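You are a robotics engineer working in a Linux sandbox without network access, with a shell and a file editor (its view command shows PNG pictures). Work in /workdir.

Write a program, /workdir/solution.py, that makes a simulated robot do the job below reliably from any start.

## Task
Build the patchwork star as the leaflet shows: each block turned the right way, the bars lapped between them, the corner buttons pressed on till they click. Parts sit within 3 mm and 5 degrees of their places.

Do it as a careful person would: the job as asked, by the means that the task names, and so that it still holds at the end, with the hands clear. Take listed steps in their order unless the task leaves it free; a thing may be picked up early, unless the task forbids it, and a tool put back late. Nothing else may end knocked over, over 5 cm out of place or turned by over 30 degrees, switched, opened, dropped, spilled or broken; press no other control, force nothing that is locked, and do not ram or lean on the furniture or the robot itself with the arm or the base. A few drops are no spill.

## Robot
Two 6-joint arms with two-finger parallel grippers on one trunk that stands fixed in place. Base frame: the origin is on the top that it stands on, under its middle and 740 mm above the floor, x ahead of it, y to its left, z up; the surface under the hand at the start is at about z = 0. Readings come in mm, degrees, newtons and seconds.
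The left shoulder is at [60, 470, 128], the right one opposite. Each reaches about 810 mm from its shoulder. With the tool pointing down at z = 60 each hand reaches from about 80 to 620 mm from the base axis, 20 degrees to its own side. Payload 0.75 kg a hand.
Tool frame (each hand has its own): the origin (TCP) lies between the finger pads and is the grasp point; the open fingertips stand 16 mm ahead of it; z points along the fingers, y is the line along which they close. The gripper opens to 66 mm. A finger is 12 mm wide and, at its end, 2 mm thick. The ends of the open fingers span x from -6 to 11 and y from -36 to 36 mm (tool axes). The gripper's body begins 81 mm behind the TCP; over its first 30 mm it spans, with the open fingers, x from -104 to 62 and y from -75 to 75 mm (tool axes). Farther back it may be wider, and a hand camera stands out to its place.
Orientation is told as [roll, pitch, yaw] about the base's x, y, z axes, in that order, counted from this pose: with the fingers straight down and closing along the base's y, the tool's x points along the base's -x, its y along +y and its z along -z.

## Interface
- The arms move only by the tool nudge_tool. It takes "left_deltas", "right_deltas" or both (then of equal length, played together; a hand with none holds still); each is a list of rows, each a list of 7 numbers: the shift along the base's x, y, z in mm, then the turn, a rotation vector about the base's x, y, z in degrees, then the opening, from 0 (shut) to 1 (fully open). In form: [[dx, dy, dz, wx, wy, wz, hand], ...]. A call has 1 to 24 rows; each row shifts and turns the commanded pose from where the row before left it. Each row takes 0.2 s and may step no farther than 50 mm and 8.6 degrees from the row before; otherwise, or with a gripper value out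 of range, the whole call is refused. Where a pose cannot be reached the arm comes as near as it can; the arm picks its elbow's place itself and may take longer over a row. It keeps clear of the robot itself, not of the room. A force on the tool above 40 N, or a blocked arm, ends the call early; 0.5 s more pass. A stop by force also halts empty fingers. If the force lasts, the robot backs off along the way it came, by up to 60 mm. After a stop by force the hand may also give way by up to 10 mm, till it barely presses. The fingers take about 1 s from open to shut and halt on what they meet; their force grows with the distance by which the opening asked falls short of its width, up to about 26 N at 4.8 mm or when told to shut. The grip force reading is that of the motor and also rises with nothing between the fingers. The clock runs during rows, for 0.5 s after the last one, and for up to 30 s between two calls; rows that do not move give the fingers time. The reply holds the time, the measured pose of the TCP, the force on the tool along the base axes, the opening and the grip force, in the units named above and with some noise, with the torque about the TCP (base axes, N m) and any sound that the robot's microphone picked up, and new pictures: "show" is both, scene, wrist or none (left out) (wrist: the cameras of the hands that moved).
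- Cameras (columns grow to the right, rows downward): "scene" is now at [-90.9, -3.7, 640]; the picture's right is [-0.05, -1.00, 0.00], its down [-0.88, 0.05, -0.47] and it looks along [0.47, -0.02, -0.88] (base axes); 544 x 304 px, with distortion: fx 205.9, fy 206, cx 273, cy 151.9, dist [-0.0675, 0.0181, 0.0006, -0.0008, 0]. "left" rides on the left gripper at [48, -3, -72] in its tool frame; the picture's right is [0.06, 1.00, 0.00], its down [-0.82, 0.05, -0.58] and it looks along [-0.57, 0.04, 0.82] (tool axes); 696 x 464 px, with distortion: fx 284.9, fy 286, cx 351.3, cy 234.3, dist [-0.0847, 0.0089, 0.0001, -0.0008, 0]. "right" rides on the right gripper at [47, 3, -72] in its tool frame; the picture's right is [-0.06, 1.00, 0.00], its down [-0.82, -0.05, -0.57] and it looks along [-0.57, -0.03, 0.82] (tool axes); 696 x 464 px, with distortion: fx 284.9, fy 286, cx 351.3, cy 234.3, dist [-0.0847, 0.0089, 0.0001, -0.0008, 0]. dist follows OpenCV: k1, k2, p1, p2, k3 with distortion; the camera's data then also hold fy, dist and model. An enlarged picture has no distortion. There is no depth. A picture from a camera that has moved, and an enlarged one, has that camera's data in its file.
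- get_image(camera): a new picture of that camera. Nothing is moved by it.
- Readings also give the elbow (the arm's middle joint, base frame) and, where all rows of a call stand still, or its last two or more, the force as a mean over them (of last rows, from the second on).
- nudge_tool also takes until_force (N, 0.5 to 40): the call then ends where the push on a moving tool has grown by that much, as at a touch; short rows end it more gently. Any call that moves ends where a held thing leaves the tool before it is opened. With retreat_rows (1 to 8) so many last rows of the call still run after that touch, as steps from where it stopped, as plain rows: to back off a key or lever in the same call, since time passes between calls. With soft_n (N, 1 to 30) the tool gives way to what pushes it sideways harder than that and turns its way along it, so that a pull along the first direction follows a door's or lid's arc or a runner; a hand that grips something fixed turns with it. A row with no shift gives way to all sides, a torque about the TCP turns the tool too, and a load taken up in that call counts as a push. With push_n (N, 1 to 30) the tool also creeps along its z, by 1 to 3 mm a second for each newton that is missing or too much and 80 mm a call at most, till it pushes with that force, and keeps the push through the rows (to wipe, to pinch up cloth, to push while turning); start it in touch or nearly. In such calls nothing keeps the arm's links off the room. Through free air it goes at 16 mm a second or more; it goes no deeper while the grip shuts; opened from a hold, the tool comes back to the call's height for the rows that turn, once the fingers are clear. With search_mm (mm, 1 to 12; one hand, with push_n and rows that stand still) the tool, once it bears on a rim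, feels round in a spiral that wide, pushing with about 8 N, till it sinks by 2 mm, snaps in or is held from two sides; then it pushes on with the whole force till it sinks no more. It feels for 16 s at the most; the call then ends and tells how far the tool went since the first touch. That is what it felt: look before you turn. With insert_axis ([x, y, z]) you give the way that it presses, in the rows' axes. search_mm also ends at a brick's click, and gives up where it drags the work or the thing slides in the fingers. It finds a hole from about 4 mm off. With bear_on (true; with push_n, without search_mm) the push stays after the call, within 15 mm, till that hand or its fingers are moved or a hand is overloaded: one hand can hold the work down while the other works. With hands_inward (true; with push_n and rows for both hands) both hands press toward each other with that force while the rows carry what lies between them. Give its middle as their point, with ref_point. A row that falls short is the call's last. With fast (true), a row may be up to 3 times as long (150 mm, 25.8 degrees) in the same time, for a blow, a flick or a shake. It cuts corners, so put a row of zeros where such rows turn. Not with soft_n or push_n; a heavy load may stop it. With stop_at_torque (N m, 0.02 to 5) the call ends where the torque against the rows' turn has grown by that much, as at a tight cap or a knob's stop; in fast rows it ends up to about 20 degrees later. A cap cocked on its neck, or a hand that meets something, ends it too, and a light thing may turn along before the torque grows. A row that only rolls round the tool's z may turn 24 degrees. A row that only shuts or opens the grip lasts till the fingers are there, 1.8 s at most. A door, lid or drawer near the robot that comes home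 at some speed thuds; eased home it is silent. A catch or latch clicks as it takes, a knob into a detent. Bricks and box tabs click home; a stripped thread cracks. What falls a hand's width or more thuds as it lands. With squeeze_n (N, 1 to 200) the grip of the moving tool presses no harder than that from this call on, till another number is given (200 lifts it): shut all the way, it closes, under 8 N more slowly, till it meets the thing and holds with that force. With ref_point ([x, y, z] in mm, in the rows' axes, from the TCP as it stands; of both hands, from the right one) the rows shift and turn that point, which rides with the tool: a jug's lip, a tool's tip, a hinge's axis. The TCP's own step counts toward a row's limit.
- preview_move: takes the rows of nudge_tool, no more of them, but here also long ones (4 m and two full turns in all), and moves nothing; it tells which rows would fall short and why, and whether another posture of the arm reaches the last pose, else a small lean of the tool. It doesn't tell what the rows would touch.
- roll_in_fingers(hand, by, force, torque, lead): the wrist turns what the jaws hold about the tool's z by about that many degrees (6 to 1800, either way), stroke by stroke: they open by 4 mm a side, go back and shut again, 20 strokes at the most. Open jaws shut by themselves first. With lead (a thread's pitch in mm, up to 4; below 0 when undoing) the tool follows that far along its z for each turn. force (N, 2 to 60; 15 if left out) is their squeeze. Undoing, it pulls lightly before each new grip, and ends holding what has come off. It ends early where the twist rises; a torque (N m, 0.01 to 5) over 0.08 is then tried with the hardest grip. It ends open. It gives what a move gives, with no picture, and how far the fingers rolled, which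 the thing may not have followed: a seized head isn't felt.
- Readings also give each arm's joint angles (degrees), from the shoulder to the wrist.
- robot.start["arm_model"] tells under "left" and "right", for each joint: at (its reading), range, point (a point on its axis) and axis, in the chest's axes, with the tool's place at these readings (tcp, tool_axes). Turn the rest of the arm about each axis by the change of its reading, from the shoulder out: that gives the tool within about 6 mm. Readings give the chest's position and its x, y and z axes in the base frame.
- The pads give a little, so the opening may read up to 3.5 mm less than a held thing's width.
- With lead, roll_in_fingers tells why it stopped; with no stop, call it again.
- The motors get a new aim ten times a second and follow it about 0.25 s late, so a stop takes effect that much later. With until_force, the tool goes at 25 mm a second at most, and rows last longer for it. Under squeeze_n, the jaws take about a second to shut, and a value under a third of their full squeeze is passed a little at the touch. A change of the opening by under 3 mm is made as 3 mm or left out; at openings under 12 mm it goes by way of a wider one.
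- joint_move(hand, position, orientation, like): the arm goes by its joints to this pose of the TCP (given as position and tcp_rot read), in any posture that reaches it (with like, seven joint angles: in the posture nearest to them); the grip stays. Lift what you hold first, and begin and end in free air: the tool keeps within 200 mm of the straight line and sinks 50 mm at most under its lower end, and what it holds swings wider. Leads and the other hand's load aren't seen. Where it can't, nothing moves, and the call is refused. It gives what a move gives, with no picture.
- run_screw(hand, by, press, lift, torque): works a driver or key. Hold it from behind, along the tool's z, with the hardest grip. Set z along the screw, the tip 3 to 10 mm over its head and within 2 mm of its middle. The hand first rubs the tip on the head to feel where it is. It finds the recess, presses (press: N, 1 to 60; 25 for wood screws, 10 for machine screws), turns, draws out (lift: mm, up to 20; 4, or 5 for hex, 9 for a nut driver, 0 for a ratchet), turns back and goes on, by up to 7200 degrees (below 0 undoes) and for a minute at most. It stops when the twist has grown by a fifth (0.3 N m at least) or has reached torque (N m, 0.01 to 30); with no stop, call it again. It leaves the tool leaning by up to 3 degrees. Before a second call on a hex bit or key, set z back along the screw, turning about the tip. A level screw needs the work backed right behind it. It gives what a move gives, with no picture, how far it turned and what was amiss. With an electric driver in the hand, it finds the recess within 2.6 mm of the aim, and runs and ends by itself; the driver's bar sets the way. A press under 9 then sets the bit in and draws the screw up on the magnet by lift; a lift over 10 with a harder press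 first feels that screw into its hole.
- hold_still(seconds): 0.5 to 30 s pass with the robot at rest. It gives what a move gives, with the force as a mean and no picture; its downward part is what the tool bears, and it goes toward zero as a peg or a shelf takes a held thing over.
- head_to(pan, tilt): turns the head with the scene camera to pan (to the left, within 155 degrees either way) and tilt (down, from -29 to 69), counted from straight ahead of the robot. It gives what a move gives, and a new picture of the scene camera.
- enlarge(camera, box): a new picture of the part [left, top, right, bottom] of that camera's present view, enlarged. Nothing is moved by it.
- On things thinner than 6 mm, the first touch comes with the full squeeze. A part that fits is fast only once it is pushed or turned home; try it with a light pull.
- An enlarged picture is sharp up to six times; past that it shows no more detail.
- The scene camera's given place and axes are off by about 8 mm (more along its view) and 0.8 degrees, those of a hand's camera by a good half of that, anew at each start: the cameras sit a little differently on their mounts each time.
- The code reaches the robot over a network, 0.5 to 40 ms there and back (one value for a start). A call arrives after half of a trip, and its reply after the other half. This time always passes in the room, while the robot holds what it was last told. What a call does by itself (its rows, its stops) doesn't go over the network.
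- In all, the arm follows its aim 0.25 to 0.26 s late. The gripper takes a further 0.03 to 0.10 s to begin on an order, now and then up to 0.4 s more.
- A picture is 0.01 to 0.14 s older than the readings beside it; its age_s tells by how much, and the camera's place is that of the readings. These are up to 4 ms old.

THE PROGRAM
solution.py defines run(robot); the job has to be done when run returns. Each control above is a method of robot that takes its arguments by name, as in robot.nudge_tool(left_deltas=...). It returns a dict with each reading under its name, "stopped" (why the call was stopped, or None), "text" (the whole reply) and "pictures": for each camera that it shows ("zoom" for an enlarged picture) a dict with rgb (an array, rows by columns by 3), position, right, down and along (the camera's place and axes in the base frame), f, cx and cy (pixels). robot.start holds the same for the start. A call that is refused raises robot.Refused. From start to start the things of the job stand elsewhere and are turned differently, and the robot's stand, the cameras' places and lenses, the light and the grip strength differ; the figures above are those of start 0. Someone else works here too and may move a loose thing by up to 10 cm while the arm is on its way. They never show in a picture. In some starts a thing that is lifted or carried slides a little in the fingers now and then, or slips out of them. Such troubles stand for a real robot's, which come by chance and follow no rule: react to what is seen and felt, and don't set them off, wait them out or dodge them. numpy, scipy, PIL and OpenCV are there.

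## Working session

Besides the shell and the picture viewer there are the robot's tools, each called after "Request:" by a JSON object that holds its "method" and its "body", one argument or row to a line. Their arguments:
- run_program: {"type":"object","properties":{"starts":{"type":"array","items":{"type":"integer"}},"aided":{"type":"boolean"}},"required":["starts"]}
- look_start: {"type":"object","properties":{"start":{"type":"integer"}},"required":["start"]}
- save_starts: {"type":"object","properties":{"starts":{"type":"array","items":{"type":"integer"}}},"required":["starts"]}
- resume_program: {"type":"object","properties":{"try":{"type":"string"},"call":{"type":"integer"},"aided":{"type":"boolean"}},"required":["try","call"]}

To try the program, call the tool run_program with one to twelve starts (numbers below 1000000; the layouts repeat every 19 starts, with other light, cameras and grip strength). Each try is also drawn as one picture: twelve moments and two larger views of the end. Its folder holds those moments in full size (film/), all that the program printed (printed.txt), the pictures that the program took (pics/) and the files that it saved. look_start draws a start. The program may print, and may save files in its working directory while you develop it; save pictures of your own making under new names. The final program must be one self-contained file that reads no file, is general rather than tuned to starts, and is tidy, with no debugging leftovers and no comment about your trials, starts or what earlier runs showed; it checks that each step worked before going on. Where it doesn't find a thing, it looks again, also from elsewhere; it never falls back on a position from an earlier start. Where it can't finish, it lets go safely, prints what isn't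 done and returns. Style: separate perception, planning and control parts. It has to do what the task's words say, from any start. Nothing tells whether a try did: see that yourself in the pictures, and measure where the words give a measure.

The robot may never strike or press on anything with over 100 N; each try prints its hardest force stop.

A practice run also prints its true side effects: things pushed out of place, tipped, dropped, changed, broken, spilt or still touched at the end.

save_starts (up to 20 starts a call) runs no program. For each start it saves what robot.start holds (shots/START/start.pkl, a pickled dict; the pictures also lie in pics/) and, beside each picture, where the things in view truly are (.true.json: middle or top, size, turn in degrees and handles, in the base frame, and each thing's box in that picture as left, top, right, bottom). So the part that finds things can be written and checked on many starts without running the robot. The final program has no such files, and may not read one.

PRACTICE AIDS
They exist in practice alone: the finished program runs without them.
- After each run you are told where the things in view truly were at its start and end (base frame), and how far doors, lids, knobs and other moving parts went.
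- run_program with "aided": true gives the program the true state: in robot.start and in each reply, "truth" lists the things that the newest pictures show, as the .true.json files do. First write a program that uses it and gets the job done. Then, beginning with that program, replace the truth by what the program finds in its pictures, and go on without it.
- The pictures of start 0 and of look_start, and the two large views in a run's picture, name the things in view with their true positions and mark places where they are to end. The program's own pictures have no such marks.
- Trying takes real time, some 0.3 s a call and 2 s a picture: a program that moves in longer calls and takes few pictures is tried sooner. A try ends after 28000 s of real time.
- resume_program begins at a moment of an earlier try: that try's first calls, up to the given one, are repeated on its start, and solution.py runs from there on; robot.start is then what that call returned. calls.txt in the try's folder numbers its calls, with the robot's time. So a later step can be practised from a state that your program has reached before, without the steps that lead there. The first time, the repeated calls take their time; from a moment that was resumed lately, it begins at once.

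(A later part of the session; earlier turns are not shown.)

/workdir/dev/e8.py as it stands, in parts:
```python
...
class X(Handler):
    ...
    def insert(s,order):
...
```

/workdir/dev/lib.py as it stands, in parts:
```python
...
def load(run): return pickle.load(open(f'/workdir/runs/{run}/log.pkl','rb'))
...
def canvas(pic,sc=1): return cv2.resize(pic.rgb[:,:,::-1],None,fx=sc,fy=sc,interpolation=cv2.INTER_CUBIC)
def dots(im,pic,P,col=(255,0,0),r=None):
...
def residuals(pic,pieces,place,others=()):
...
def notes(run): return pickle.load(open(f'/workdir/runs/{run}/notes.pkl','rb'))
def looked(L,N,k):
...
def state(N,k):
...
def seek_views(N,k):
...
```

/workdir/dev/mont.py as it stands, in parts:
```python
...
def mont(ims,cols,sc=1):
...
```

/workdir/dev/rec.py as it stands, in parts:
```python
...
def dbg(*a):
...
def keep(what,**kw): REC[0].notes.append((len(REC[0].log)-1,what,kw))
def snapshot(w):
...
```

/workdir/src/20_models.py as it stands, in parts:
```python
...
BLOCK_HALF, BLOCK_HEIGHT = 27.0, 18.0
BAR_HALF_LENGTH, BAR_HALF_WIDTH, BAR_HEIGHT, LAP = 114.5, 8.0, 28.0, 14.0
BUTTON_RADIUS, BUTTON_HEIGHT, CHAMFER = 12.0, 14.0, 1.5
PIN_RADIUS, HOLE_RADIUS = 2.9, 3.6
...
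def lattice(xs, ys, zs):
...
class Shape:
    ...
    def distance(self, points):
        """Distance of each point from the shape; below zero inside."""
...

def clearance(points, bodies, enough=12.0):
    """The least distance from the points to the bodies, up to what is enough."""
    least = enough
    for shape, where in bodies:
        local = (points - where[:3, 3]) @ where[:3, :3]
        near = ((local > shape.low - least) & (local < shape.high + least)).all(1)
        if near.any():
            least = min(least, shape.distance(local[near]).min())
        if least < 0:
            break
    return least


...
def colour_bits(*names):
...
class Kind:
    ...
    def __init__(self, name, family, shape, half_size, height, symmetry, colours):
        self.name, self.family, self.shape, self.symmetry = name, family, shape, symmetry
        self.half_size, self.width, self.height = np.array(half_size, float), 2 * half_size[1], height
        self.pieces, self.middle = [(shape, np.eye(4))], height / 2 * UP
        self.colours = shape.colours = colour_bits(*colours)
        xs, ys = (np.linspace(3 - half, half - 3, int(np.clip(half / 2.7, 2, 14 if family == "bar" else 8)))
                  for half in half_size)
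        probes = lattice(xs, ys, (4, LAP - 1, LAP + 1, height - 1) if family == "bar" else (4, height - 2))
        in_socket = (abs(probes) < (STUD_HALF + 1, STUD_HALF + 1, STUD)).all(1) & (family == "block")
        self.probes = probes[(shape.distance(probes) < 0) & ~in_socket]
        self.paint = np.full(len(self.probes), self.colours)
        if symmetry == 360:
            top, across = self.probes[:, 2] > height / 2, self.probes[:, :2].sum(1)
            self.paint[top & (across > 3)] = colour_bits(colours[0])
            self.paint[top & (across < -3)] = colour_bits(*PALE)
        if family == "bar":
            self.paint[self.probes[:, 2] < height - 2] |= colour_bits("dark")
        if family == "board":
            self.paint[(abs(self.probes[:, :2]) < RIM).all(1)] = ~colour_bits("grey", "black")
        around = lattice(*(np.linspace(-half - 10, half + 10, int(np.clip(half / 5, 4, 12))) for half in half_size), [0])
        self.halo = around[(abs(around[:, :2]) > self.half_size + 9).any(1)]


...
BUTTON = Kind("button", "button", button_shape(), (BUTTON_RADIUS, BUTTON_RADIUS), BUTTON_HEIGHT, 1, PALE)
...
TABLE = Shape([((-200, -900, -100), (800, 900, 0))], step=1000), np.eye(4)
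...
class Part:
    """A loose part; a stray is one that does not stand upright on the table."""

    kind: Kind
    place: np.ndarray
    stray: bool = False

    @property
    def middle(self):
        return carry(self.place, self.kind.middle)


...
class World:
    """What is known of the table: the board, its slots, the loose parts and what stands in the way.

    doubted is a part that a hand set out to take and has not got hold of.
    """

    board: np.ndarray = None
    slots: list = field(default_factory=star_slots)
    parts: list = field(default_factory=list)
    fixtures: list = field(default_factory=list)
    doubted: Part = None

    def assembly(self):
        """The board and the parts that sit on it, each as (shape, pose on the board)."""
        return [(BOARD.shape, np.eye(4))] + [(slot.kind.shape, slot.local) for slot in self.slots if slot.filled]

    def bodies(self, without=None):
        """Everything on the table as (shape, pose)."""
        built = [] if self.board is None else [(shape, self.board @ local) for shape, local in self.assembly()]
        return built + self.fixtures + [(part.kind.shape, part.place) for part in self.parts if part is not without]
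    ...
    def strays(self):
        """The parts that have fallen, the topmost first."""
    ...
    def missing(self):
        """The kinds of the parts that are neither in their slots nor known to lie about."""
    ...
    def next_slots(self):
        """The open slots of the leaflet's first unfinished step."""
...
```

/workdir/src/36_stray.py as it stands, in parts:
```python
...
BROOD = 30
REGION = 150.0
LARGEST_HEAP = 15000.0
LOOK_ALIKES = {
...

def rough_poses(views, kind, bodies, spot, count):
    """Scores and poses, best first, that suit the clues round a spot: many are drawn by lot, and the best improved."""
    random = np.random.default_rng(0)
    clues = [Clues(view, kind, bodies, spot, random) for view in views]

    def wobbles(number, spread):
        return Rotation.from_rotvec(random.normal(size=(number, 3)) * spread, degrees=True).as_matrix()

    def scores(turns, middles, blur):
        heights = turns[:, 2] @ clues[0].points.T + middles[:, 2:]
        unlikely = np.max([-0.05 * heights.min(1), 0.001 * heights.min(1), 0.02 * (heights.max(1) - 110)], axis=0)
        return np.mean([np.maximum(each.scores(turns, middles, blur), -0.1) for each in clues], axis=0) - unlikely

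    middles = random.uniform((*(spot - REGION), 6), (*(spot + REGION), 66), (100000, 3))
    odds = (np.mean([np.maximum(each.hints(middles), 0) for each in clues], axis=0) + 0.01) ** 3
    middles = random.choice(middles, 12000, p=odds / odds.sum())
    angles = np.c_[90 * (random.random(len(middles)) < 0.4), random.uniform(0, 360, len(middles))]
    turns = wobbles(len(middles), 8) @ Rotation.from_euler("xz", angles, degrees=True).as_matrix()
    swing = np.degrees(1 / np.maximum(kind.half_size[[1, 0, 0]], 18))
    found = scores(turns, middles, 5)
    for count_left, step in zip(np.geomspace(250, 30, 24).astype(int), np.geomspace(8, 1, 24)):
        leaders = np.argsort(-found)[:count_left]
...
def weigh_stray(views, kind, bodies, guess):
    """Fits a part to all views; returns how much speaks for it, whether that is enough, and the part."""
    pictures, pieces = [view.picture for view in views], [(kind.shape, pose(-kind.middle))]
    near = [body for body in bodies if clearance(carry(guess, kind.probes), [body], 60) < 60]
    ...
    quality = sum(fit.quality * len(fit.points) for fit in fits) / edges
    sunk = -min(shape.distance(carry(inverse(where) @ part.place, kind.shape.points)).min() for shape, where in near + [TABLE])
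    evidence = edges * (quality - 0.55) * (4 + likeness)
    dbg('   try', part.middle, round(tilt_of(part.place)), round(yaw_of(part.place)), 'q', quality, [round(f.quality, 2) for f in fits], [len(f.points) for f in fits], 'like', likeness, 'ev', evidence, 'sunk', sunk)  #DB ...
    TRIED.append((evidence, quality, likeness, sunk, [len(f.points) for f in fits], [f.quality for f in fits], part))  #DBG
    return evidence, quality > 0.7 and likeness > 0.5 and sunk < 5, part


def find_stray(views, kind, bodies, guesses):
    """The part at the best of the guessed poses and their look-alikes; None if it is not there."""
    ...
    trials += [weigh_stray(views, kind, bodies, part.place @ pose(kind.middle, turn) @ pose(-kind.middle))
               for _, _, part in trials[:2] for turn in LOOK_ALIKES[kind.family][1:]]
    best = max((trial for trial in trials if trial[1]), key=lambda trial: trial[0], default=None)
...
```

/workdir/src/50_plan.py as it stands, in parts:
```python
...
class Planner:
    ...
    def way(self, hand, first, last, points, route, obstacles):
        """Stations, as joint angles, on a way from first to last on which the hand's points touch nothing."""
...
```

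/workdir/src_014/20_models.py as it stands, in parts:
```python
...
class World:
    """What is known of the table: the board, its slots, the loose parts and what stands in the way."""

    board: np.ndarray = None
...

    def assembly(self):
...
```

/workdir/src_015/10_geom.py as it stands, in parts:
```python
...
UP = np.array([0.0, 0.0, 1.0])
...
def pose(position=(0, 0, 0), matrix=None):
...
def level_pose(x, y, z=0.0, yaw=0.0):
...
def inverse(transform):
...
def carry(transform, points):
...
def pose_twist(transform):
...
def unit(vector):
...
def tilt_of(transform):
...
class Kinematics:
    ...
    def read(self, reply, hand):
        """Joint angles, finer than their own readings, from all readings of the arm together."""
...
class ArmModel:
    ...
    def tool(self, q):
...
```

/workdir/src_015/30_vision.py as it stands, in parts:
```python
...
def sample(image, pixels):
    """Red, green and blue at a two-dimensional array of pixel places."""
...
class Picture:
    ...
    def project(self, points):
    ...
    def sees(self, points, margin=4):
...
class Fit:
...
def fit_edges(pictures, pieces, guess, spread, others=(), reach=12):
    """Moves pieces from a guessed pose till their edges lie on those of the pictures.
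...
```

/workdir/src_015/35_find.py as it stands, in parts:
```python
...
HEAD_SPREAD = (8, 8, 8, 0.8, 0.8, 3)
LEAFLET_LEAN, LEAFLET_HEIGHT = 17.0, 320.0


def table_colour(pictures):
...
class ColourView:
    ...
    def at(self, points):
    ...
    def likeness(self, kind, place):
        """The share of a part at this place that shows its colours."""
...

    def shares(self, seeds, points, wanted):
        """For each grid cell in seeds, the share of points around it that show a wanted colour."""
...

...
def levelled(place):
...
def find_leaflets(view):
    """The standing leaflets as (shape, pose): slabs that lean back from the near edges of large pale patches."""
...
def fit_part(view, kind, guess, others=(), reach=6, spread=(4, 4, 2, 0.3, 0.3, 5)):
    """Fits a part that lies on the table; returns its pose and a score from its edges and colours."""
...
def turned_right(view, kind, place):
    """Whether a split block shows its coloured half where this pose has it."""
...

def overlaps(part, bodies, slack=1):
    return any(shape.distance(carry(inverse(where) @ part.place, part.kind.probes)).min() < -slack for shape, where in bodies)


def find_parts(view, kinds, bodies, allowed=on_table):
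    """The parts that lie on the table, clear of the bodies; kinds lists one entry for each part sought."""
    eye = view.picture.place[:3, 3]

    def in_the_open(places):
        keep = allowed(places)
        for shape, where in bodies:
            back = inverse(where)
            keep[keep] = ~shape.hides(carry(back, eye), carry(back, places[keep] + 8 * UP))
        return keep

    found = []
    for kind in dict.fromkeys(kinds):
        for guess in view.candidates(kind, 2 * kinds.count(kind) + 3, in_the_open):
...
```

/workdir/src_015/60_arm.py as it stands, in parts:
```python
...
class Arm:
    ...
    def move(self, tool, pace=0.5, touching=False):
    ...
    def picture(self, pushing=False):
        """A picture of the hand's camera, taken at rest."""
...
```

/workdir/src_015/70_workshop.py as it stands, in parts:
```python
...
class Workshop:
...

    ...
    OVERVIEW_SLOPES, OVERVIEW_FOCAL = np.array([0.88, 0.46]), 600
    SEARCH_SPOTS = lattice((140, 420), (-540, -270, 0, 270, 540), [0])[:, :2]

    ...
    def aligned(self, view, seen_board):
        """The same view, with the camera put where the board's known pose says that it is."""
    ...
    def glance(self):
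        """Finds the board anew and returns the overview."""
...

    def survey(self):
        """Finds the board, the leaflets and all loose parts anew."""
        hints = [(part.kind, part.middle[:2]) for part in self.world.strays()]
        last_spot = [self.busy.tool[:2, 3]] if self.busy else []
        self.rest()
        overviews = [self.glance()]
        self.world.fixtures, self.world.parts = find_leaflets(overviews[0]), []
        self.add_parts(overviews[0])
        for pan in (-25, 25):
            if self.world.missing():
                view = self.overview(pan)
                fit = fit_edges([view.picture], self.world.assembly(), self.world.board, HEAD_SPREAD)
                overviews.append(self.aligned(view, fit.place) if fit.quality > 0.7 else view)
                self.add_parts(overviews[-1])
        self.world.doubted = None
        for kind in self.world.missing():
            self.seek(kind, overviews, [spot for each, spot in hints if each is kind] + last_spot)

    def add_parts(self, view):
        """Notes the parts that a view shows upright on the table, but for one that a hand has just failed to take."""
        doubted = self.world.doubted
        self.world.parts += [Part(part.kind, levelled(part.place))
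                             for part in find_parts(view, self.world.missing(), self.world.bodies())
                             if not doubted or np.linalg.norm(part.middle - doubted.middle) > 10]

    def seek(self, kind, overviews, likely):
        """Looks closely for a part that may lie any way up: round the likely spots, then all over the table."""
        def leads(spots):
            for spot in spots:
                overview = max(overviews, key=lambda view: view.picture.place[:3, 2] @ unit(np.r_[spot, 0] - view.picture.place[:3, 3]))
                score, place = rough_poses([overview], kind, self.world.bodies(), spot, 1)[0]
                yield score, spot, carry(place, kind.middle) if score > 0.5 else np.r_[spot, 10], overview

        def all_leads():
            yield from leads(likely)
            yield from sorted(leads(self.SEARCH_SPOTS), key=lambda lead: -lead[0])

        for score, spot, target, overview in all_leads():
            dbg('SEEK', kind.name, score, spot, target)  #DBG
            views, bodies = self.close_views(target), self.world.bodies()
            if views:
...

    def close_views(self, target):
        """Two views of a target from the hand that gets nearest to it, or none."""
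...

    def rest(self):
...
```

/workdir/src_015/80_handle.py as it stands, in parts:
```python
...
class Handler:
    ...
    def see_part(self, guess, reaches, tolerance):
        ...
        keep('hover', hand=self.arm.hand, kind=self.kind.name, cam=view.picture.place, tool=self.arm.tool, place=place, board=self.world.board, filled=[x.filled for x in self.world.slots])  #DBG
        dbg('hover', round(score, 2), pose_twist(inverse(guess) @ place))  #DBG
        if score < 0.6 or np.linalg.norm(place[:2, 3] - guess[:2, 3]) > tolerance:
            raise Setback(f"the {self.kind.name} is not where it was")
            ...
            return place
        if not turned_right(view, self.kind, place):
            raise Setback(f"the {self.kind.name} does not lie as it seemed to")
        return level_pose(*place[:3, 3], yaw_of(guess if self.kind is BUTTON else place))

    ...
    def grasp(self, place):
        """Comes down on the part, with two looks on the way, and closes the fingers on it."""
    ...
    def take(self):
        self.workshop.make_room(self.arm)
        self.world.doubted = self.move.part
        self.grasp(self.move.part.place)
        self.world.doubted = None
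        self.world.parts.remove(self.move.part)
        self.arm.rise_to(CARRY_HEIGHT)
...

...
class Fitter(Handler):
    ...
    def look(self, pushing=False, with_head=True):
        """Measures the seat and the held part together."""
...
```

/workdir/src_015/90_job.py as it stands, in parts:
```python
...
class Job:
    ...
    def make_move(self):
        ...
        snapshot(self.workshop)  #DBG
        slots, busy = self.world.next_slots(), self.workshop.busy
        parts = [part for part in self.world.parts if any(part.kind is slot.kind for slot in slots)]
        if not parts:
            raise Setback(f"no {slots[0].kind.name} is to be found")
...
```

View /workdir/tmp/a.png

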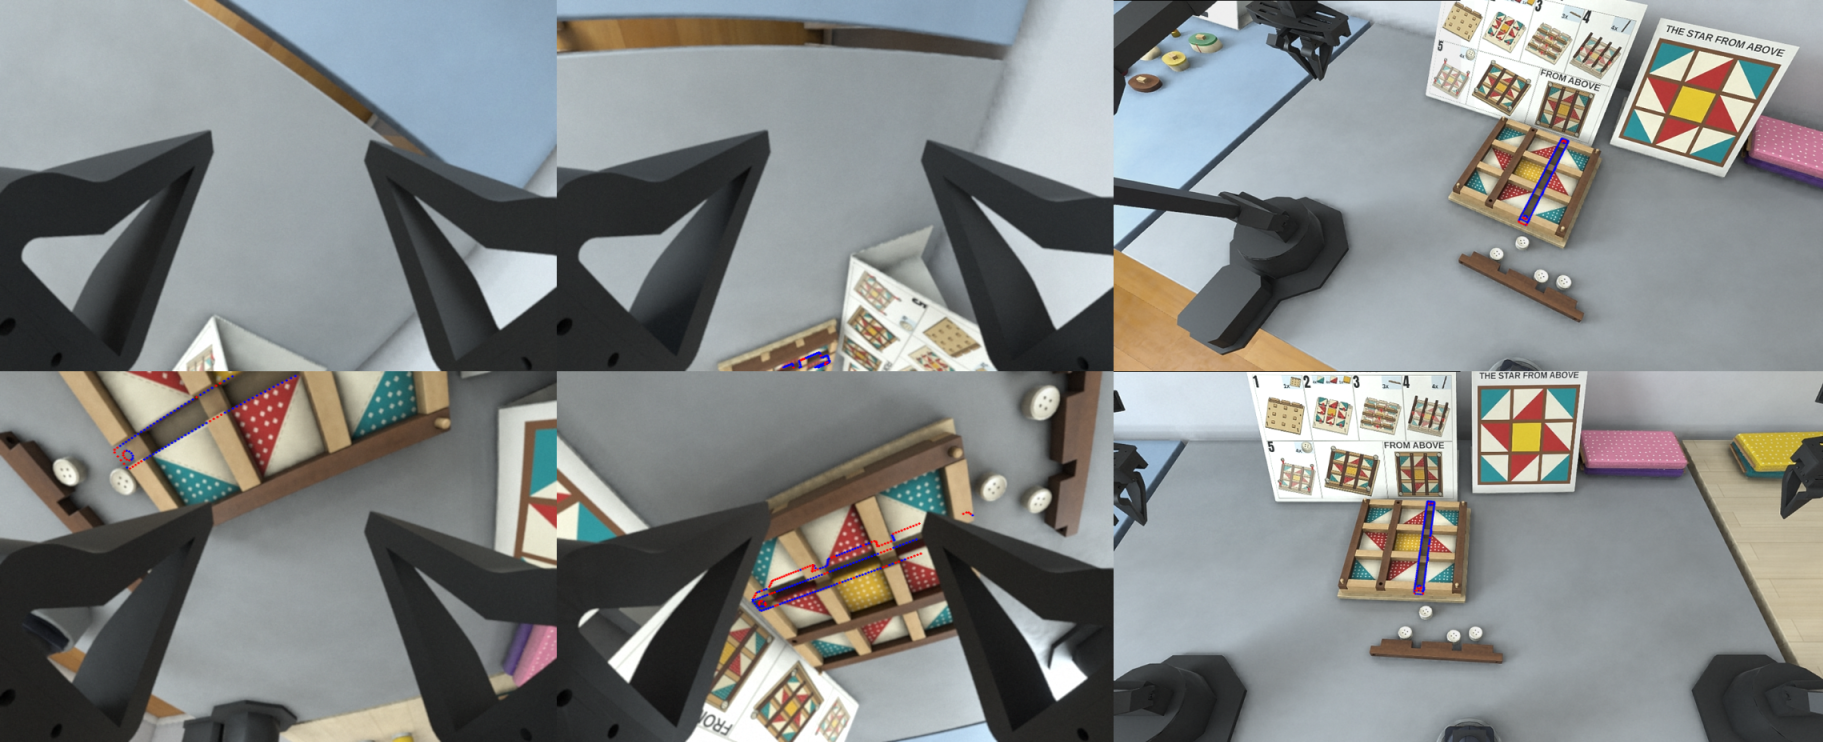

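```bash
cd /workdir && python3 - <<'EOF'
p='src/36_stray.py'; s=open(p).read()
s=s.replace("REGION = 150.0\n","REGION, VICINITY = 150.0, 50.0\n")
s=s.replace("def rough_poses(views, kind, bodies, spot, count):","def rough_poses(views, kind, bodies, spot, radius, count):")
s=s.replace("(*(spot - REGION), 6), (*(spot + REGION), 66)","(*(spot - radius), 6), (*(spot + radius), 66)")
s=s.replace('''    """Fits a part to all views; returns how much speaks for it, whether that is enough, and the part."""''','''    """Fits a part to all views; returns how much speaks for it, whether that is beyond doubt, and the part."""''')
s=s.replace('''    sunk = -min(shape.distance(carry(inverse(where) @ part.place, kind.shape.points)).min() for shape, where in near + [TABLE])
    evidence = edges * (quality - 0.55) * (4 + likeness)
''','''    evidence = edges / len(kind.shape.points) * (quality - 0.55) * (4 + likeness)
    sunk = overlaps(part, near + [TABLE], 3)
''')
s=s.replace("return evidence, quality > 0.7 and likeness > 0.5 and sunk < 5, part","return evidence, evidence > 1.1 and quality > 0.77 and likeness > 0.7 and not sunk, part")
s=s.replace("for _, _, part in trials[:2] for turn","for _, _, part in trials[:3] for turn")
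open(p,'w').write(s)

p='src/20_models.py'; s=open(p).read()
s=s.replace('''        self.paint = np.full(len(self.probes), self.colours)
''','''        self.paint = np.full(len(self.probes), self.colours)
        self.core = np.vstack([self.probes, self.probes[shape.distance(self.probes * (1, 0, 1)) < 0] * (1, 0, 1)])
''') if False else s
open(p,'w').write(s)

p='src/35_find.py'; s=open(p).read()
s=s.replace('''    def shares(self, seeds''','''    def covered(self, part):
        """Whether the table is out of sight wherever the part should hide it."""
        return np.mean(self.at(carry(part.place, part.kind.probes)) == colour_bits("grey")) < 0.15

    def shares(self, seeds''')
s=s.replace('''def overlaps(part, bodies, slack=1):
    return any(shape.distance(carry(inverse(where) @ part.place, part.kind.probes)).min() < -slack for shape, where in bodies)
''','''def overlaps(part, bodies, slack=1):
    inside = np.vstack([part.kind.probes, part.kind.probes * (1, 0, 1)])
    return clearance(carry(part.place, inside), bodies, floor=-slack) < -slack


def recall_parts(view, earlier, bodies):
    """Of the parts known earlier, those that are seen where they lay, and those whose places are covered."""
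    seen, covered = [], []
    for part in earlier:
        others = bodies + [(other.kind.shape, other.place) for other in earlier if other is not part]
        place, score = fit_part(view, part.kind, part.place, others)
        if score > 0.8 and abs(pose_twist(inverse(part.place) @ place)[:2]).max() < 8 and turned_right(view, part.kind, place):
            seen.append(Part(part.kind, levelled(place)))
        elif view.covered(part):
            covered.append(part)
    return seen, covered
''')
open(p,'w').write(s)
p='src/20_models.py'; s=open(p).read()
s=s.replace('''def clearance(points, bodies, enough=12.0):
    """The least distance from the points to the bodies, up to what is enough."""''','''def clearance(points, bodies, enough=12.0, floor=0.0):
    """The least distance from the points to the bodies; exact between the floor and what is enough."""''')
s=s.replace('''        near = ((local > shape.low - least) & (local < shape.high + least)).all(1)
        if near.any():
            least = min(least, shape.distance(local[near]).min())
        if least < 0:
''','''        near = ((local > shape.low - least) & (local < shape.high + least)).all(1)
        if near.any():
            least = min(least, shape.distance(local[near]).min())
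        if least < floor:
''')
open(p,'w').write(s)

p='src/70_workshop.py'; s=open(p).read()
a=s.index('    def survey(self):'); b=s.index('    def close_views')
s=s[:a]+'''    def survey(self):
        """Finds the board, the leaflets and the loose parts anew, up to the first one that has fallen."""
        world = self.world
        suspects = [part for part in world.parts if part.stray or part.doubted]
        earlier = [part for part in world.parts if part not in suspects]
        likely = [part.middle[:2] for part in suspects] + ([self.busy.tool[:2, 3]] if self.busy else [])
        self.rest()
        overviews = [self.glance()]
        world.fixtures, world.parts = find_leaflets(overviews[0]), []
        seen, covered = recall_parts(overviews[0], earlier, world.bodies())
        world.parts = seen + covered
        self.add_parts(overviews[0], suspects)
        for pan in (-25, 25):
            if world.missing():
                view = self.overview(pan)
                fit = fit_edges([view.picture], world.assembly(), world.board, HEAD_SPREAD)
                overviews.append(self.aligned(view, fit.place) if fit.quality > 0.7 else view)
                self.add_parts(overviews[-1], suspects)
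        for kind in world.missing():
            if world.strays():
                break
            if not self.seek(kind, overviews, likely, [part.place for part in suspects if part.kind is kind]):
                for part in covered:
                    part.doubted = True

    def add_parts(self, view, suspects):
        """Notes the parts that a view shows upright on the table, but for those that need a closer look."""
        self.world.parts += [Part(part.kind, levelled(part.place))
                             for part in find_parts(view, self.world.missing(), self.world.bodies())
                             if all(np.linalg.norm((part.middle - other.middle)[:2]) > 15 for other in suspects)]

    def leads(self, kind, overviews, likely):
        """Where to look for a part, as (spot, radius, guessed poses, overview): the likely spots first.

        Spots where the head sees nothing of it come last, and only once the work can't go on without the part.
        """
        def facing(spot):
            return max(overviews, key=lambda view: -np.linalg.norm(view.picture.project([np.r_[spot, 0]]) - view.picture.middle))

        for spots in (likely, self.SEARCH_SPOTS):
            found = [rough_poses([facing(spot)], kind, self.world.bodies(), spot, REGION, 1)[0] for spot in spots]
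            for score, place in sorted(found, key=lambda pair: -pair[0]):
                if score > 0.9:
                    spot = carry(place, kind.middle)[:2]
                    yield spot, VICINITY, [place], facing(spot)
            if spots is likely or not self.world.next_parts():
                yield from ((spot, REGION, [], facing(spot)) for spot in spots)

    def seek(self, kind, overviews, likely, last_poses):
        """Looks closely for a part that may lie any way up; tells whether it was found."""
        searched = []
        for spot, radius, guesses, overview in self.leads(kind, overviews, likely):
            if any(np.linalg.norm(spot - other) < 25 and radius <= reach for other, reach in searched):
                continue
            searched.append((spot, radius))
            dbg('SEEK', kind.name, spot, radius)  #DBG
            views, bodies = self.close_views(np.r_[spot, 15]), self.world.bodies()
            if views:
                views.append(overview)
                keep('seek', kind=kind.name, spot=spot, radius=radius, views=[(dict(rgb=cv2.imencode('.png', np.clip(v.picture.rgb, 0, 255).astype(np.uint8))[1], f=v.picture.focal[0], fy=v.picture.focal[1], cx=v.picture.middle[0] + .5, cy=v.picture.middle[1] + .5, dist=v.picture.distortion), v.picture.place, v.picture.blockers, v.white) for v in views]); snapshot(self)  #DBG
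                guesses += last_poses + [place for _, place in rough_poses(views, kind, bodies, spot, radius, 4)]
                guesses += [self.world.board @ slot.local for slot in self.world.next_slots() if slot.kind is kind]
                part = find_stray(views, kind, bodies, guesses)
                if part:
                    dbg('FOUND', part.stray, part.middle, round(tilt_of(part.place))); keep('found', place=part.place)  #DBG
                    self.world.parts.append(part)
                    return True
        return False

'''+s[b:]
s=s.replace("SEARCH_SPOTS = lattice((140, 420), (-540, -270, 0, 270, 540), [0])[:, :2]","SEARCH_SPOTS = lattice((150, 420), (0, -250, 250, -500, 500), [0])[:, :2]")
open(p,'w').write(s)

p='src/20_models.py'; s=open(p).read()
s=s.replace('''    """A loose part; a stray is one that does not stand upright on the table."""''','''    """A loose part. A stray does not stand upright on the table; a doubted one may not lie where it seems to."""''')
s=s.replace("    stray: bool = False\n","    stray: bool = False\n    doubted: bool = False\n")
s=s.replace('''    """What is known of the table: the board, its slots, the loose parts and what stands in the way.

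    doubted is a part that a hand set out to take and has not got hold of.
    """
''','''    """What is known of the table: the board, its slots, the loose parts and what stands in the way."""
''')
s=s.replace("    doubted: Part = None\n","")
s+='''
    def next_parts(self):
        """The loose parts that those slots take."""
        return [part for part in self.parts if any(part.kind is slot.kind for slot in self.next_slots())]
'''
open(p,'w').write(s)

p='src/80_handle.py'; s=open(p).read()
s=s.replace('''        self.world.doubted = self.move.part
        self.grasp(self.move.part.place)
        self.world.doubted = None
''','''        self.move.part.doubted = True
        self.grasp(self.move.part.place)
''')
open(p,'w').write(s)
p='src/90_job.py'; s=open(p).read()
s=s.replace('''        slots, busy = self.world.next_slots(), self.workshop.busy
        parts = [part for part in self.world.parts if any(part.kind is slot.kind for slot in slots)]
''','''        slots, parts, busy = self.world.next_slots(), self.world.next_parts(), self.workshop.busy
''')
open(p,'w').write(s)
EOF
grep -n "fit_part" src/*.py
```

```text
src/35_find.py:153:def fit_part(view, kind, guess, others=(), reach=6, spread=(4, 4, 2, 0.3, 0.3, 5)):
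src/35_find.py:181:        place, score = fit_part(view, part.kind, part.place, others)
src/35_find.py:203:            place, score = fit_part(view, kind, guess, bodies)
src/80_handle.py:24:            place, score = fit_part(view, self.kind, place, others, reach, (5, 5, 4, 1, 1, 1) if stray else (8, 8, 5, 0.3, 0.3, 5))
```

```bash
cd /workdir && cat > tmp/b2.py <<'EOF'
import sys; sys.path.insert(0,'/workdir/dev'); from lib import *
ims=[]
run='015_start103'; N=notes(run); L=load(run)
def crop(pic,P,r=22):
    u=pic.project([P])[0]; s=pic.focal[0]/np.linalg.norm(pic.place[:3,3]-P)*r
    M=np.array([[120/s,0,120-u[0]*120/s],[0,120/s,120-u[1]*120/s]]); return cv2.warpAffine(u8(pic.rgb)[:,:,::-1],M,(240,240),flags=cv2.INTER_CUBIC)
for k,P in ((2376,(183,185,11)),(2433,(189,1,12)),(2689,(189,1,12)),(2617,(270,227,51))):
    views,kind,spot=seek_views(N,k); ims+=[crop(v.picture,np.array(P,float)) for v in views]
for k in (2378,2383):
    pic,w,kind,n=looked(L,N,k); ims.append(crop(pic,carry(n['place'],kind.middle)))
cv2.imwrite('tmp/a.png',mont(ims,7,1))
EOF
python3 tmp/b2.py
```

```text
(no output)
```

View /workdir/tmp/a.png

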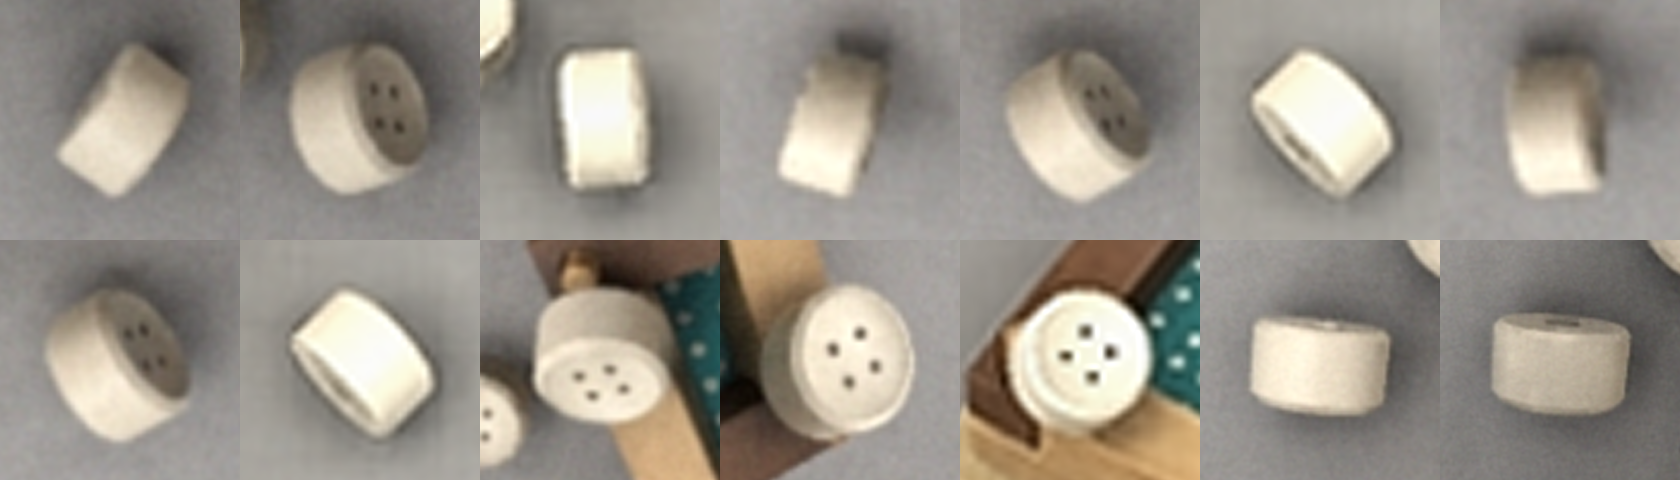

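```bash
cd /workdir && python3 - <<'EOF'
p='src/20_models.py'; s=open(p).read()
s=s.replace('''def clearance(points, bodies, enough=12.0, floor=0.0):
    """The least distance from the points to the bodies; exact between the floor and what is enough."""''','''def clearance(points, bodies, enough=12.0):
    """The least distance from the points to the bodies, up to what is enough."""''').replace("if least < floor:","if least < 0:")
open(p,'w').write(s)
p='src/35_find.py'; s=open(p).read()
s=s.replace('''    inside = np.vstack([part.kind.probes, part.kind.probes * (1, 0, 1)])
    return clearance(carry(part.place, inside), bodies, floor=-slack) < -slack
''','''    return any(shape.distance(carry(inverse(where) @ part.place, part.kind.probes)).min() < -slack for shape, where in bodies)
''')
a=s.index('def fit_part'); b=s.index('def overlaps')
s=s[:a]+'''def fit_part(picture, kind, guess, others=(), reach=6, spread=(4, 4, 2, 0.3, 0.3, 5)):
    """Fits a part that lies near a guessed pose; a bar is also tried a little aside."""
    best = Fit(guess)
    for across in (0, -5, 5) if kind.family == "bar" else (0,):
        for along in (0, -7, 7, -14, 14) if kind.family == "bar" else (0,):
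            fit = fit_edges([picture], kind.pieces, guess @ level_pose(along, across), spread, others, reach)
            best = max(best, fit, key=lambda each: each.quality)
        if not 0.5 < best.quality < 0.85:
            break
    return best


def turned_right(view, kind, place):
    """Whether a split block shows its coloured half where this pose has it."""
    quarters = range(0, kind.symmetry, 90) if kind.family == "block" else [0]
    return max(quarters, key=lambda yaw: view.likeness(kind, place @ level_pose(0, 0, 0, yaw))) == 0


def pattern(picture, kind, place, height):
    """How strongly a circle on the face at this height is patterned."""
    angles = np.linspace(0, 2 * np.pi, 96, endpoint=False)
    circle = np.c_[np.cos(angles), np.sin(angles), 0 * angles] * (BUTTON_HOLES if kind is BUTTON else 0.7 * BLOCK_HALF)
    waves = np.fft.rfft(np.log(sample(picture.light, picture.project(carry(place, circle + height * UP))[None])[0]), axis=0)
    return np.linalg.norm(waves[4:5] if kind is BUTTON else waves[9:24], axis=0).max() / len(angles)


def right_way_up(pictures, kind, place):
    """Whether the faces in view suit this pose: the top of a block or button is patterned, its underside plain."""
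    votes = 0
    for picture in pictures if kind.family != "bar" else ():
        facing = unit(carry(inverse(place), picture.place[:3, 3]) - kind.middle)[2]
        if abs(facing) > 0.3 and picture.sees(carry(place, kind.probes)).mean() > 0.8:
            votes += facing * np.clip(pattern(picture, kind, place, kind.height * (facing > 0)) / PLAIN - 1, -1, 2)
    return votes >= 0


def match(view, kind, fit):
    """How well both the edges and the colours of a view suit a fitted part."""
    return min(fit.quality, view.likeness(kind, fit.place) + 0.1)


'''+s[b:]
s=s.replace('''        place, score = fit_part(view, part.kind, part.place, others)
        if score > 0.8 and abs(pose_twist(inverse(part.place) @ place)[:2]).max() < 8 and turned_right(view, part.kind, place):
            seen.append(Part(part.kind, levelled(place)))
''','''        fit = fit_part(view.picture, part.kind, part.place, others)
        if match(view, part.kind, fit) > 0.8 and np.linalg.norm((fit.place - part.place)[:2, 3]) < 8:
            seen.append(Part(part.kind, levelled(fit.place)))
''')
s=s.replace('''            place, score = fit_part(view, kind, guess, bodies)
            found.append((score, Part(kind, place)))
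''','''            fit = fit_part(view.picture, kind, guess, bodies)
            found.append((match(view, kind, fit), Part(kind, fit.place)))
''')
s=s.replace("LEAFLET_LEAN, LEAFLET_HEIGHT = 17.0, 320.0\n","LEAFLET_LEAN, LEAFLET_HEIGHT = 17.0, 320.0\nPLAIN = 0.025\n")
open(p,'w').write(s)
p='src/20_models.py'; s=open(p).read()
s=s.replace("BUTTON_RADIUS, BUTTON_HEIGHT, CHAMFER = 12.0, 14.0, 1.5","BUTTON_RADIUS, BUTTON_HEIGHT, BUTTON_HOLES, CHAMFER = 12.0, 14.0, 4.5, 1.5")
open(p,'w').write(s)
p='src/36_stray.py'; s=open(p).read()
s=s.replace("    sunk = overlaps(part, near + [TABLE], 3)\n","    sunk = overlaps(part, near + [TABLE], 3) or not right_way_up(pictures, kind, part.place)\n")
open(p,'w').write(s)
EOF
cat > tmp/b3.py <<'EOF'
import sys; sys.path.insert(0,'/workdir/dev'); from lib import *
import lib, collections
R=collections.defaultdict(list)
for run in [f'014_start{s}' for s in range(108,120)]+[f'015_start{s}' for s in range(100,104)]:
    L=load(run); N=notes(run)
    for k,what,n in N:
        if what=='hover' and 'bar' not in n['kind'] and tilt_of(n['place'])<10:
            pic,w,kind,n=looked(L,N,k); d=np.linalg.norm(pic.place[:3,3]-n['place'][:3,3]); row=[pattern(pic,kind,n['place'],kind.height)]
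            if kind is BUTTON:
                for r in (3.5,4,5): lib.BUTTON_HOLES=r; row.append(pattern(pic,kind,n['place'],kind.height))
                lib.BUTTON_HOLES=4.5
                row.append(pattern(pic,kind,n['place']@level_pose(30,0,-14),kind.height))
            else: row.append(pattern(pic,kind,n['place']@level_pose(0,0,-18)@pose((-75,0,0)),kind.height))
            R[n['kind'],d>150].append(row)
for key,v in sorted(R.items()): print(key,len(v),np.percentile(v,[0,2,10,50,90],axis=0).T.round(3).tolist())
EOF
python3 tmp/b3.py
```

```text
('button', np.False_) 54 [[0.004, 0.322, 0.355, 0.407, 0.477], [0.004, 0.233, 0.257, 0.295, 0.34], [0.007, 0.333, 0.372, 0.434, 0.513], [0.002, 0.203, 0.215, 0.24, 0.276], [0.001, 0.002, 0.002, 0.007, 0.071]]
('button', np.True_) 57 [[0.003, 0.007, 0.255, 0.343, 0.398], [0.006, 0.009, 0.18, 0.233, 0.255], [0.004, 0.011, 0.261, 0.355, 0.408], [0.002, 0.01, 0.165, 0.213, 0.236], [0.002, 0.002, 0.002, 0.005, 0.018]]
('red block', np.False_) 86 [[0.01, 0.166, 0.248, 0.265, 0.276], [0.005, 0.006, 0.007, 0.077, 0.121]]
('red block', np.True_) 86 [[0.25, 0.253, 0.258, 0.27, 0.281], [0.004, 0.005, 0.007, 0.087, 0.129]]
('teal block', np.False_) 87 [[0.167, 0.183, 0.188, 0.197, 0.206], [0.003, 0.005, 0.006, 0.081, 0.134]]
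('teal block', np.True_) 87 [[0.185, 0.192, 0.196, 0.204, 0.213], [0.004, 0.004, 0.006, 0.081, 0.121]]
('yellow block', np.False_) 17 [[0.006, 0.007, 0.206, 0.36, 0.372], [0.006, 0.007, 0.008, 0.101, 0.133]]
('yellow block', np.True_) 17 [[0.33, 0.33, 0.333, 0.344, 0.366], [0.006, 0.006, 0.008, 0.077, 0.127]]
```

```bash
cd /workdir && sed -i 's/^PLAIN = 0.025/PLAIN = 0.09/' src/35_find.py && sed -i 's/= 12.0, 14.0, 4.5, 1.5/= 12.0, 14.0, 4.2, 1.5/' src/20_models.py && python3 - <<'EOF'
p='src/80_handle.py'; s=open(p).read()
s=s.replace('''            place, score = fit_part(view, self.kind, place, others, reach, (5, 5, 4, 1, 1, 1) if stray else (8, 8, 5, 0.3, 0.3, 5))
''','''            fit = fit_part(view.picture, self.kind, place, others, reach, (5, 5, 4, 1, 1, 1) if stray else (8, 8, 5, 0.3, 0.3, 5))
            place = fit.place
''')
s=s.replace("dbg('hover', round(score, 2),","dbg('hover', round(fit.quality, 2), round(view.likeness(self.kind, place), 2),")
s=s.replace("if score < 0.6 or np.linalg.norm","if fit.quality < 0.65 or np.linalg.norm")
s=s.replace("        if not turned_right(view, self.kind, place):\n","        if not turned_right(view, self.kind, place) or not right_way_up([view.picture], self.kind, place):\n")
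open(p,'w').write(s)
EOF
cat > tmp/b4.py <<'EOF'
import sys; sys.path.insert(0,'/workdir/dev'); from lib import *
import collections
Q=collections.defaultdict(list)
for run in [f'014_start{s}' for s in range(108,120)]+[f'015_start{s}' for s in range(100,104)]:
    L=load(run); N=notes(run); lines=open(f'runs/{run}/dbg.txt').read().split('\n')
    for k,what,n in N:
        if what=='hover':
            pic,w,kind,n=looked(L,N,k); w2,_=state(N,k); bad=any(l.startswith(f'{k} SETBACK') for l in lines)
            others=[b for b in w2.bodies() if np.linalg.norm(b[1][:3,3]-n['place'][:3,3])>17]
            q=fit_edges([pic],kind.pieces,n['place'],(1,1,1,.3,.3,1),others,6).quality; up=right_way_up([pic],kind,n['place'])
            if not bad: Q[kind.name].append(q)
            if bad or not up or q<.75: print(run[4:],k,kind.name,'q',round(q,2),'up',up,'setback' if bad else '',[l[:40] for l in lines if l.startswith(f'{k} hover')])
for k,v in Q.items(): print(k,len(v),np.percentile(v,[0,2,10,50]).round(2))
EOF
python3 tmp/b4.py
```

```text
start108 155 yellow block q 0.0 up False setback ['155 hover 0.0 [0. 0. 0. 0. 0. 0.]']
start109 403 light bar q 0.39 up True setback ['403 hover 0.1 [-15.66  -3.99   0.98  -0.']
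start109 1015 button q 0.95 up True setback ['1015 hover 0.35 [ 0.17 -0.24  1.33  0.03']
start110 387 light bar q 0.97 up True setback ['387 hover 0.59 [-1.04  1.29  1.14 -0.06 ']
start112 98 red block q 0.08 up False setback ['98 hover 0.08 [-3.94 -4.09 -0.35 -0.   -']
start113 287 red block q 0.99 up True setback ['287 hover 0.55 [-0.3   0.28  0.38 -0.02 ']
start114 152 yellow block q 0.14 up False setback ['152 hover 0.1 [ 3.63  0.01  0.3  -0.    ']
start100 2046 button q 0.72 up True  ['2046 hover 0.72 [ 1.08  1.65 -1.09  0.03']
start100 2279 button q 0.74 up True  ['2279 hover 0.75 [ 0.28  2.36 -0.82  0.01']
start100 2300 button q 0.63 up True  ['2300 hover 0.64 [ 0.24  2.91 -1.48  0.02']
start100 2356 button q 0.71 up True  ['2356 hover 0.73 [ 0.36  2.41 -1.83  0.04']
start100 2385 button q 0.59 up False  ['2385 hover 0.6 [ 0.4   1.92 -4.41  0.01 ']
start100 2387 button q 0.68 up False  ['2387 hover 0.64 [ 0.22 -0.21  2.27 -0.  ']
start100 2441 button q 0.7 up True  ['2441 hover 0.69 [ 2.01 -0.4  -3.32  0.02']
start100 2443 button q 0.92 up True setback ['2443 hover 0.39 [-0.17 -0.31  1.65  0.  ']
start101 337 teal block q 0.66 up True  ['337 hover 0.67 [-0.54 -1.34  6.04 -0.08 ']
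start101 649 teal block q 0.64 up True  ['649 hover 0.65 [ 0.43 -0.98  2.08  0.14 ']
start101 1160 dark bar q 0.5 up True setback ['1160 hover 0.5 [-22.59  -5.39   1.82   0']
start102 1731 button q 0.74 up True  ['1731 hover 0.74 [-0.13  0.23  1.66 -0.01']
start103 246 red block q 0.4 up False setback ['246 hover 0.16 [ 0.93 -1.8   3.43  2.38 ']
start103 375 teal block q 0.1 up True setback ['375 hover 0.1 [-3.35  1.88 -1.08  0.    ']
start103 476 red block q 0.15 up False setback ['476 hover 0.1 [ 4.49 -1.45 -3.96  0.1   ']
start103 600 red block q 0.2 up False setback ['600 hover 0.19 [-3.97  2.4   6.11  0.31 ']
start103 792 red block q 0.27 up False setback ['792 hover 0.1 [-5.56  5.43 -3.6  -0.26 -']
start103 943 red block q 0.04 up False setback ['943 hover 0.04 [-0.77  4.98  0.21 -0.12 ']
start103 1041 red block q 0.2 up True setback ['1041 hover 0.2 [ 5.66  2.88 -0.32 -0.03 ']
start103 1142 red block q 0.07 up False setback ['1142 hover 0.08 [-0.5   2.3  -2.49 -0.1 ']
start103 1282 red block q 0.09 up False setback ['1282 hover 0.09 [-0.49  3.2  -1.37 -0.  ']
start103 1420 red block q 0.04 up False setback ['1420 hover 0.05 [ 5.92 -1.85  0.12  0.05']
start103 1781 red block q 0.64 up True  ['1781 hover 0.63 [  2.39   2.35  -2.77   ']
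start103 1783 red block q 0.51 up True setback ['1783 hover 0.5 [ 1.71 -1.05  2.73  0.04 ']
start103 2315 button q 0.93 up True setback ['2315 hover 0.14 [ 0.12  0.03  0.88 -0.  ']
start103 2410 button q 0.5 up False setback ['2410 hover 0.46 [ 2.58 -4.01 -0.05  0.  ']
start103 2497 button q 0.95 up True setback ['2497 hover 0.36 [ 0.3  -0.39  1.3   0.01']
start103 2528 button q 0.93 up True setback ['2528 hover 0.33 [ 0.17  0.18  0.33 -0.04']
start103 2556 button q 0.88 up True setback ['2556 hover 0.3 [ 0.21 -0.09  1.18 -0.   ']
start103 2665 button q 0.53 up False setback ['2665 hover 0.52 [ 0.64 -0.8   4.81  0.02']
start103 2748 button q 0.96 up True setback ['2748 hover 0.56 [-0.18 -0.12  0.15 -0.02']
start103 2830 button q 0.54 up False setback ['2830 hover 0.56 [ 1.06 -2.36  3.27  0.02']
teal block 178 [0.64 0.78 0.98 0.99]
red block 176 [0.64 0.95 0.98 0.99]
yellow block 32 [0.96 0.97 0.97 0.99]
light bar 153 [0.88 0.92 0.96 0.99]
dark bar 186 [0.75 0.86 0.98 1.  ]
button 105 [0.59 0.68 0.77 0.88]
```

```bash
cd /workdir && cat > tmp/b2.py <<'EOF'
import sys; sys.path.insert(0,'/workdir/dev'); from lib import *
ims=[]; im2=[]
def crop(im,pic,P,r=24):
    sc=im.shape[1]/pic.size[0]; u=(pic.project([P])[0]+.5)*sc-.5; s=sc*pic.focal[0]/np.linalg.norm(pic.place[:3,3]-P)*r
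    M=np.array([[120/s,0,120-u[0]*120/s],[0,120/s,120-u[1]*120/s]]); return cv2.warpAffine(im,M,(240,240),flags=cv2.INTER_CUBIC)
run='015_start100'; N=notes(run); L=load(run)
for k in (2046,2279,2300,2356,2385,2387,2441):
    pic,w,kind,n=looked(L,N,k); P=carry(n['place'],kind.middle); ims.append(crop(canvas(pic),pic,P))
    im=canvas(pic,4); Pp,r,t,_=residuals(pic,kind.pieces,n['place']); dots(im,pic,Pp[t>.4],(255,0,0),1.3); dots(im,pic,Pp[t<=.4],(0,0,255),1.3); im2.append(crop(im,pic,P))
cv2.imwrite('tmp/a.png',mont(ims+im2,7,1))
EOF
python3 tmp/b2.py; sed -i "s/    elif w\[1\]=='head'.*/    elif w[1]=='try': continue/" dev/brief.py; python3 dev/brief.py 015_start100 2383 2470 | cut -c1-1800
```

```text
2383 CHECK 0.85 [ 0.07 0.18 -0.44 -0.13 -0.23 -0. ] | 2383 MOVE left button [226.12 36.52] [106.5 106.5] lean 24 reach 636 | 2385 hover 0.6 [ 0.4 1.92 -4.41 0.01 0. 0. ] | 2387 hover 0.64 [ 0.22 -0.21 2.27 -0. 0. -6.01] | 2389 at part [ 0.32 0.17 0.82 -0. 0.05 0.17] [-0.8 1.1 -0.2] | 2390 gripped 22.8 [-0.9 1.3 1.9] | 2392 held 0.76 -0.5,2.3,0.0 | 2395 held 0.71 -0.2,-0.1,-0.0 | look -1.9,7.7,31.6 F1 | 2401 held 0.71 -1.0,-0.1,5.0 | look -0.6,-1.6,18.3 F-1 | ready 0.5,-1.5,9.3 F-2 | tap -1.9,1.4,4.8 F2 | sink -0.7,2.1,4.9 F4 | sink 0.9,2.7,5.0 F5 | 2407 bear [498.41 13.05 64.56] [-1.9 2. 4.7] | 2408 bear [498.75 12.58 64.58] [-2.2 1.9 6.2] | 2409 bear [499.22 11.96 64.8 ] [-0.8 0.8 6.8] | 2410 bear [499.63 11.44 64.82] [-0.3 1.1 8.2] | 2411 bear [500.14 10.83 64.6 ] [-0.6 2. 12.5] | 2412 bear [500.53 10.33 64.53] [-0.7 2.7 11.9] | 2413 bear [500.98 10.13 64.37] [-1.4 2.1 11.9] | 2414 bear [501.32 9.48 64.04] [-0.9 1.7 12.1] | 2415 bear [501.65 8.9 63.21] [ 0.2 0.4 13.3] | 2416 bear [501.94 8.23 62.45] [ 1.7 -2.2 14. ] | 2417 bear [501.95 7.74 62.07] [ 1.7 -1.7 14.1] |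 2418 bear [501.86 7.08 61.77] [ 0.6 -1.1 13.1] | 2419 bear [501.64 6.02 60.48] [ 4. -2.9 14.4] | 2420 bear [500.04 4.52 54.45] [ 3.6 -4.6 10.7] | 2421 bear [499.38 3.61 52.34] [ 2.6 -2.8 12.2] | 2422 bear [499.24 2.9 51.6 ] [ 3.1 -3.9 11.7] | 2423 bear [497.22 0.43 48.08] [ 4.3 -5.9 10.3] | 2424 bear [496.17 -1.26 46.42] [ 2.8 -4.5 11. ] | 2425 bear [495.65 -2.41 45.08] [ 1.8 -5.3 11. ] | 2426 bear [493.57 -3.78 41.18] [-0.6 -1.9 9.7] | 2426 RESULT button [106.5 106.5] tries 1 | 2430 CHECK 0.42 [ 0.13 -0.13 5.02 0.19 -0.58 -0. ] | 2430 SETBACK the button does not sit in its place | 2439 SURVEY 1 1 | 2439 MOVE right button [500.69 -33.03] [106.5 106.5] lean 24 reach 649 | 2441 hover 0.69 [ 2.01 -0.4 -3.32 0
```

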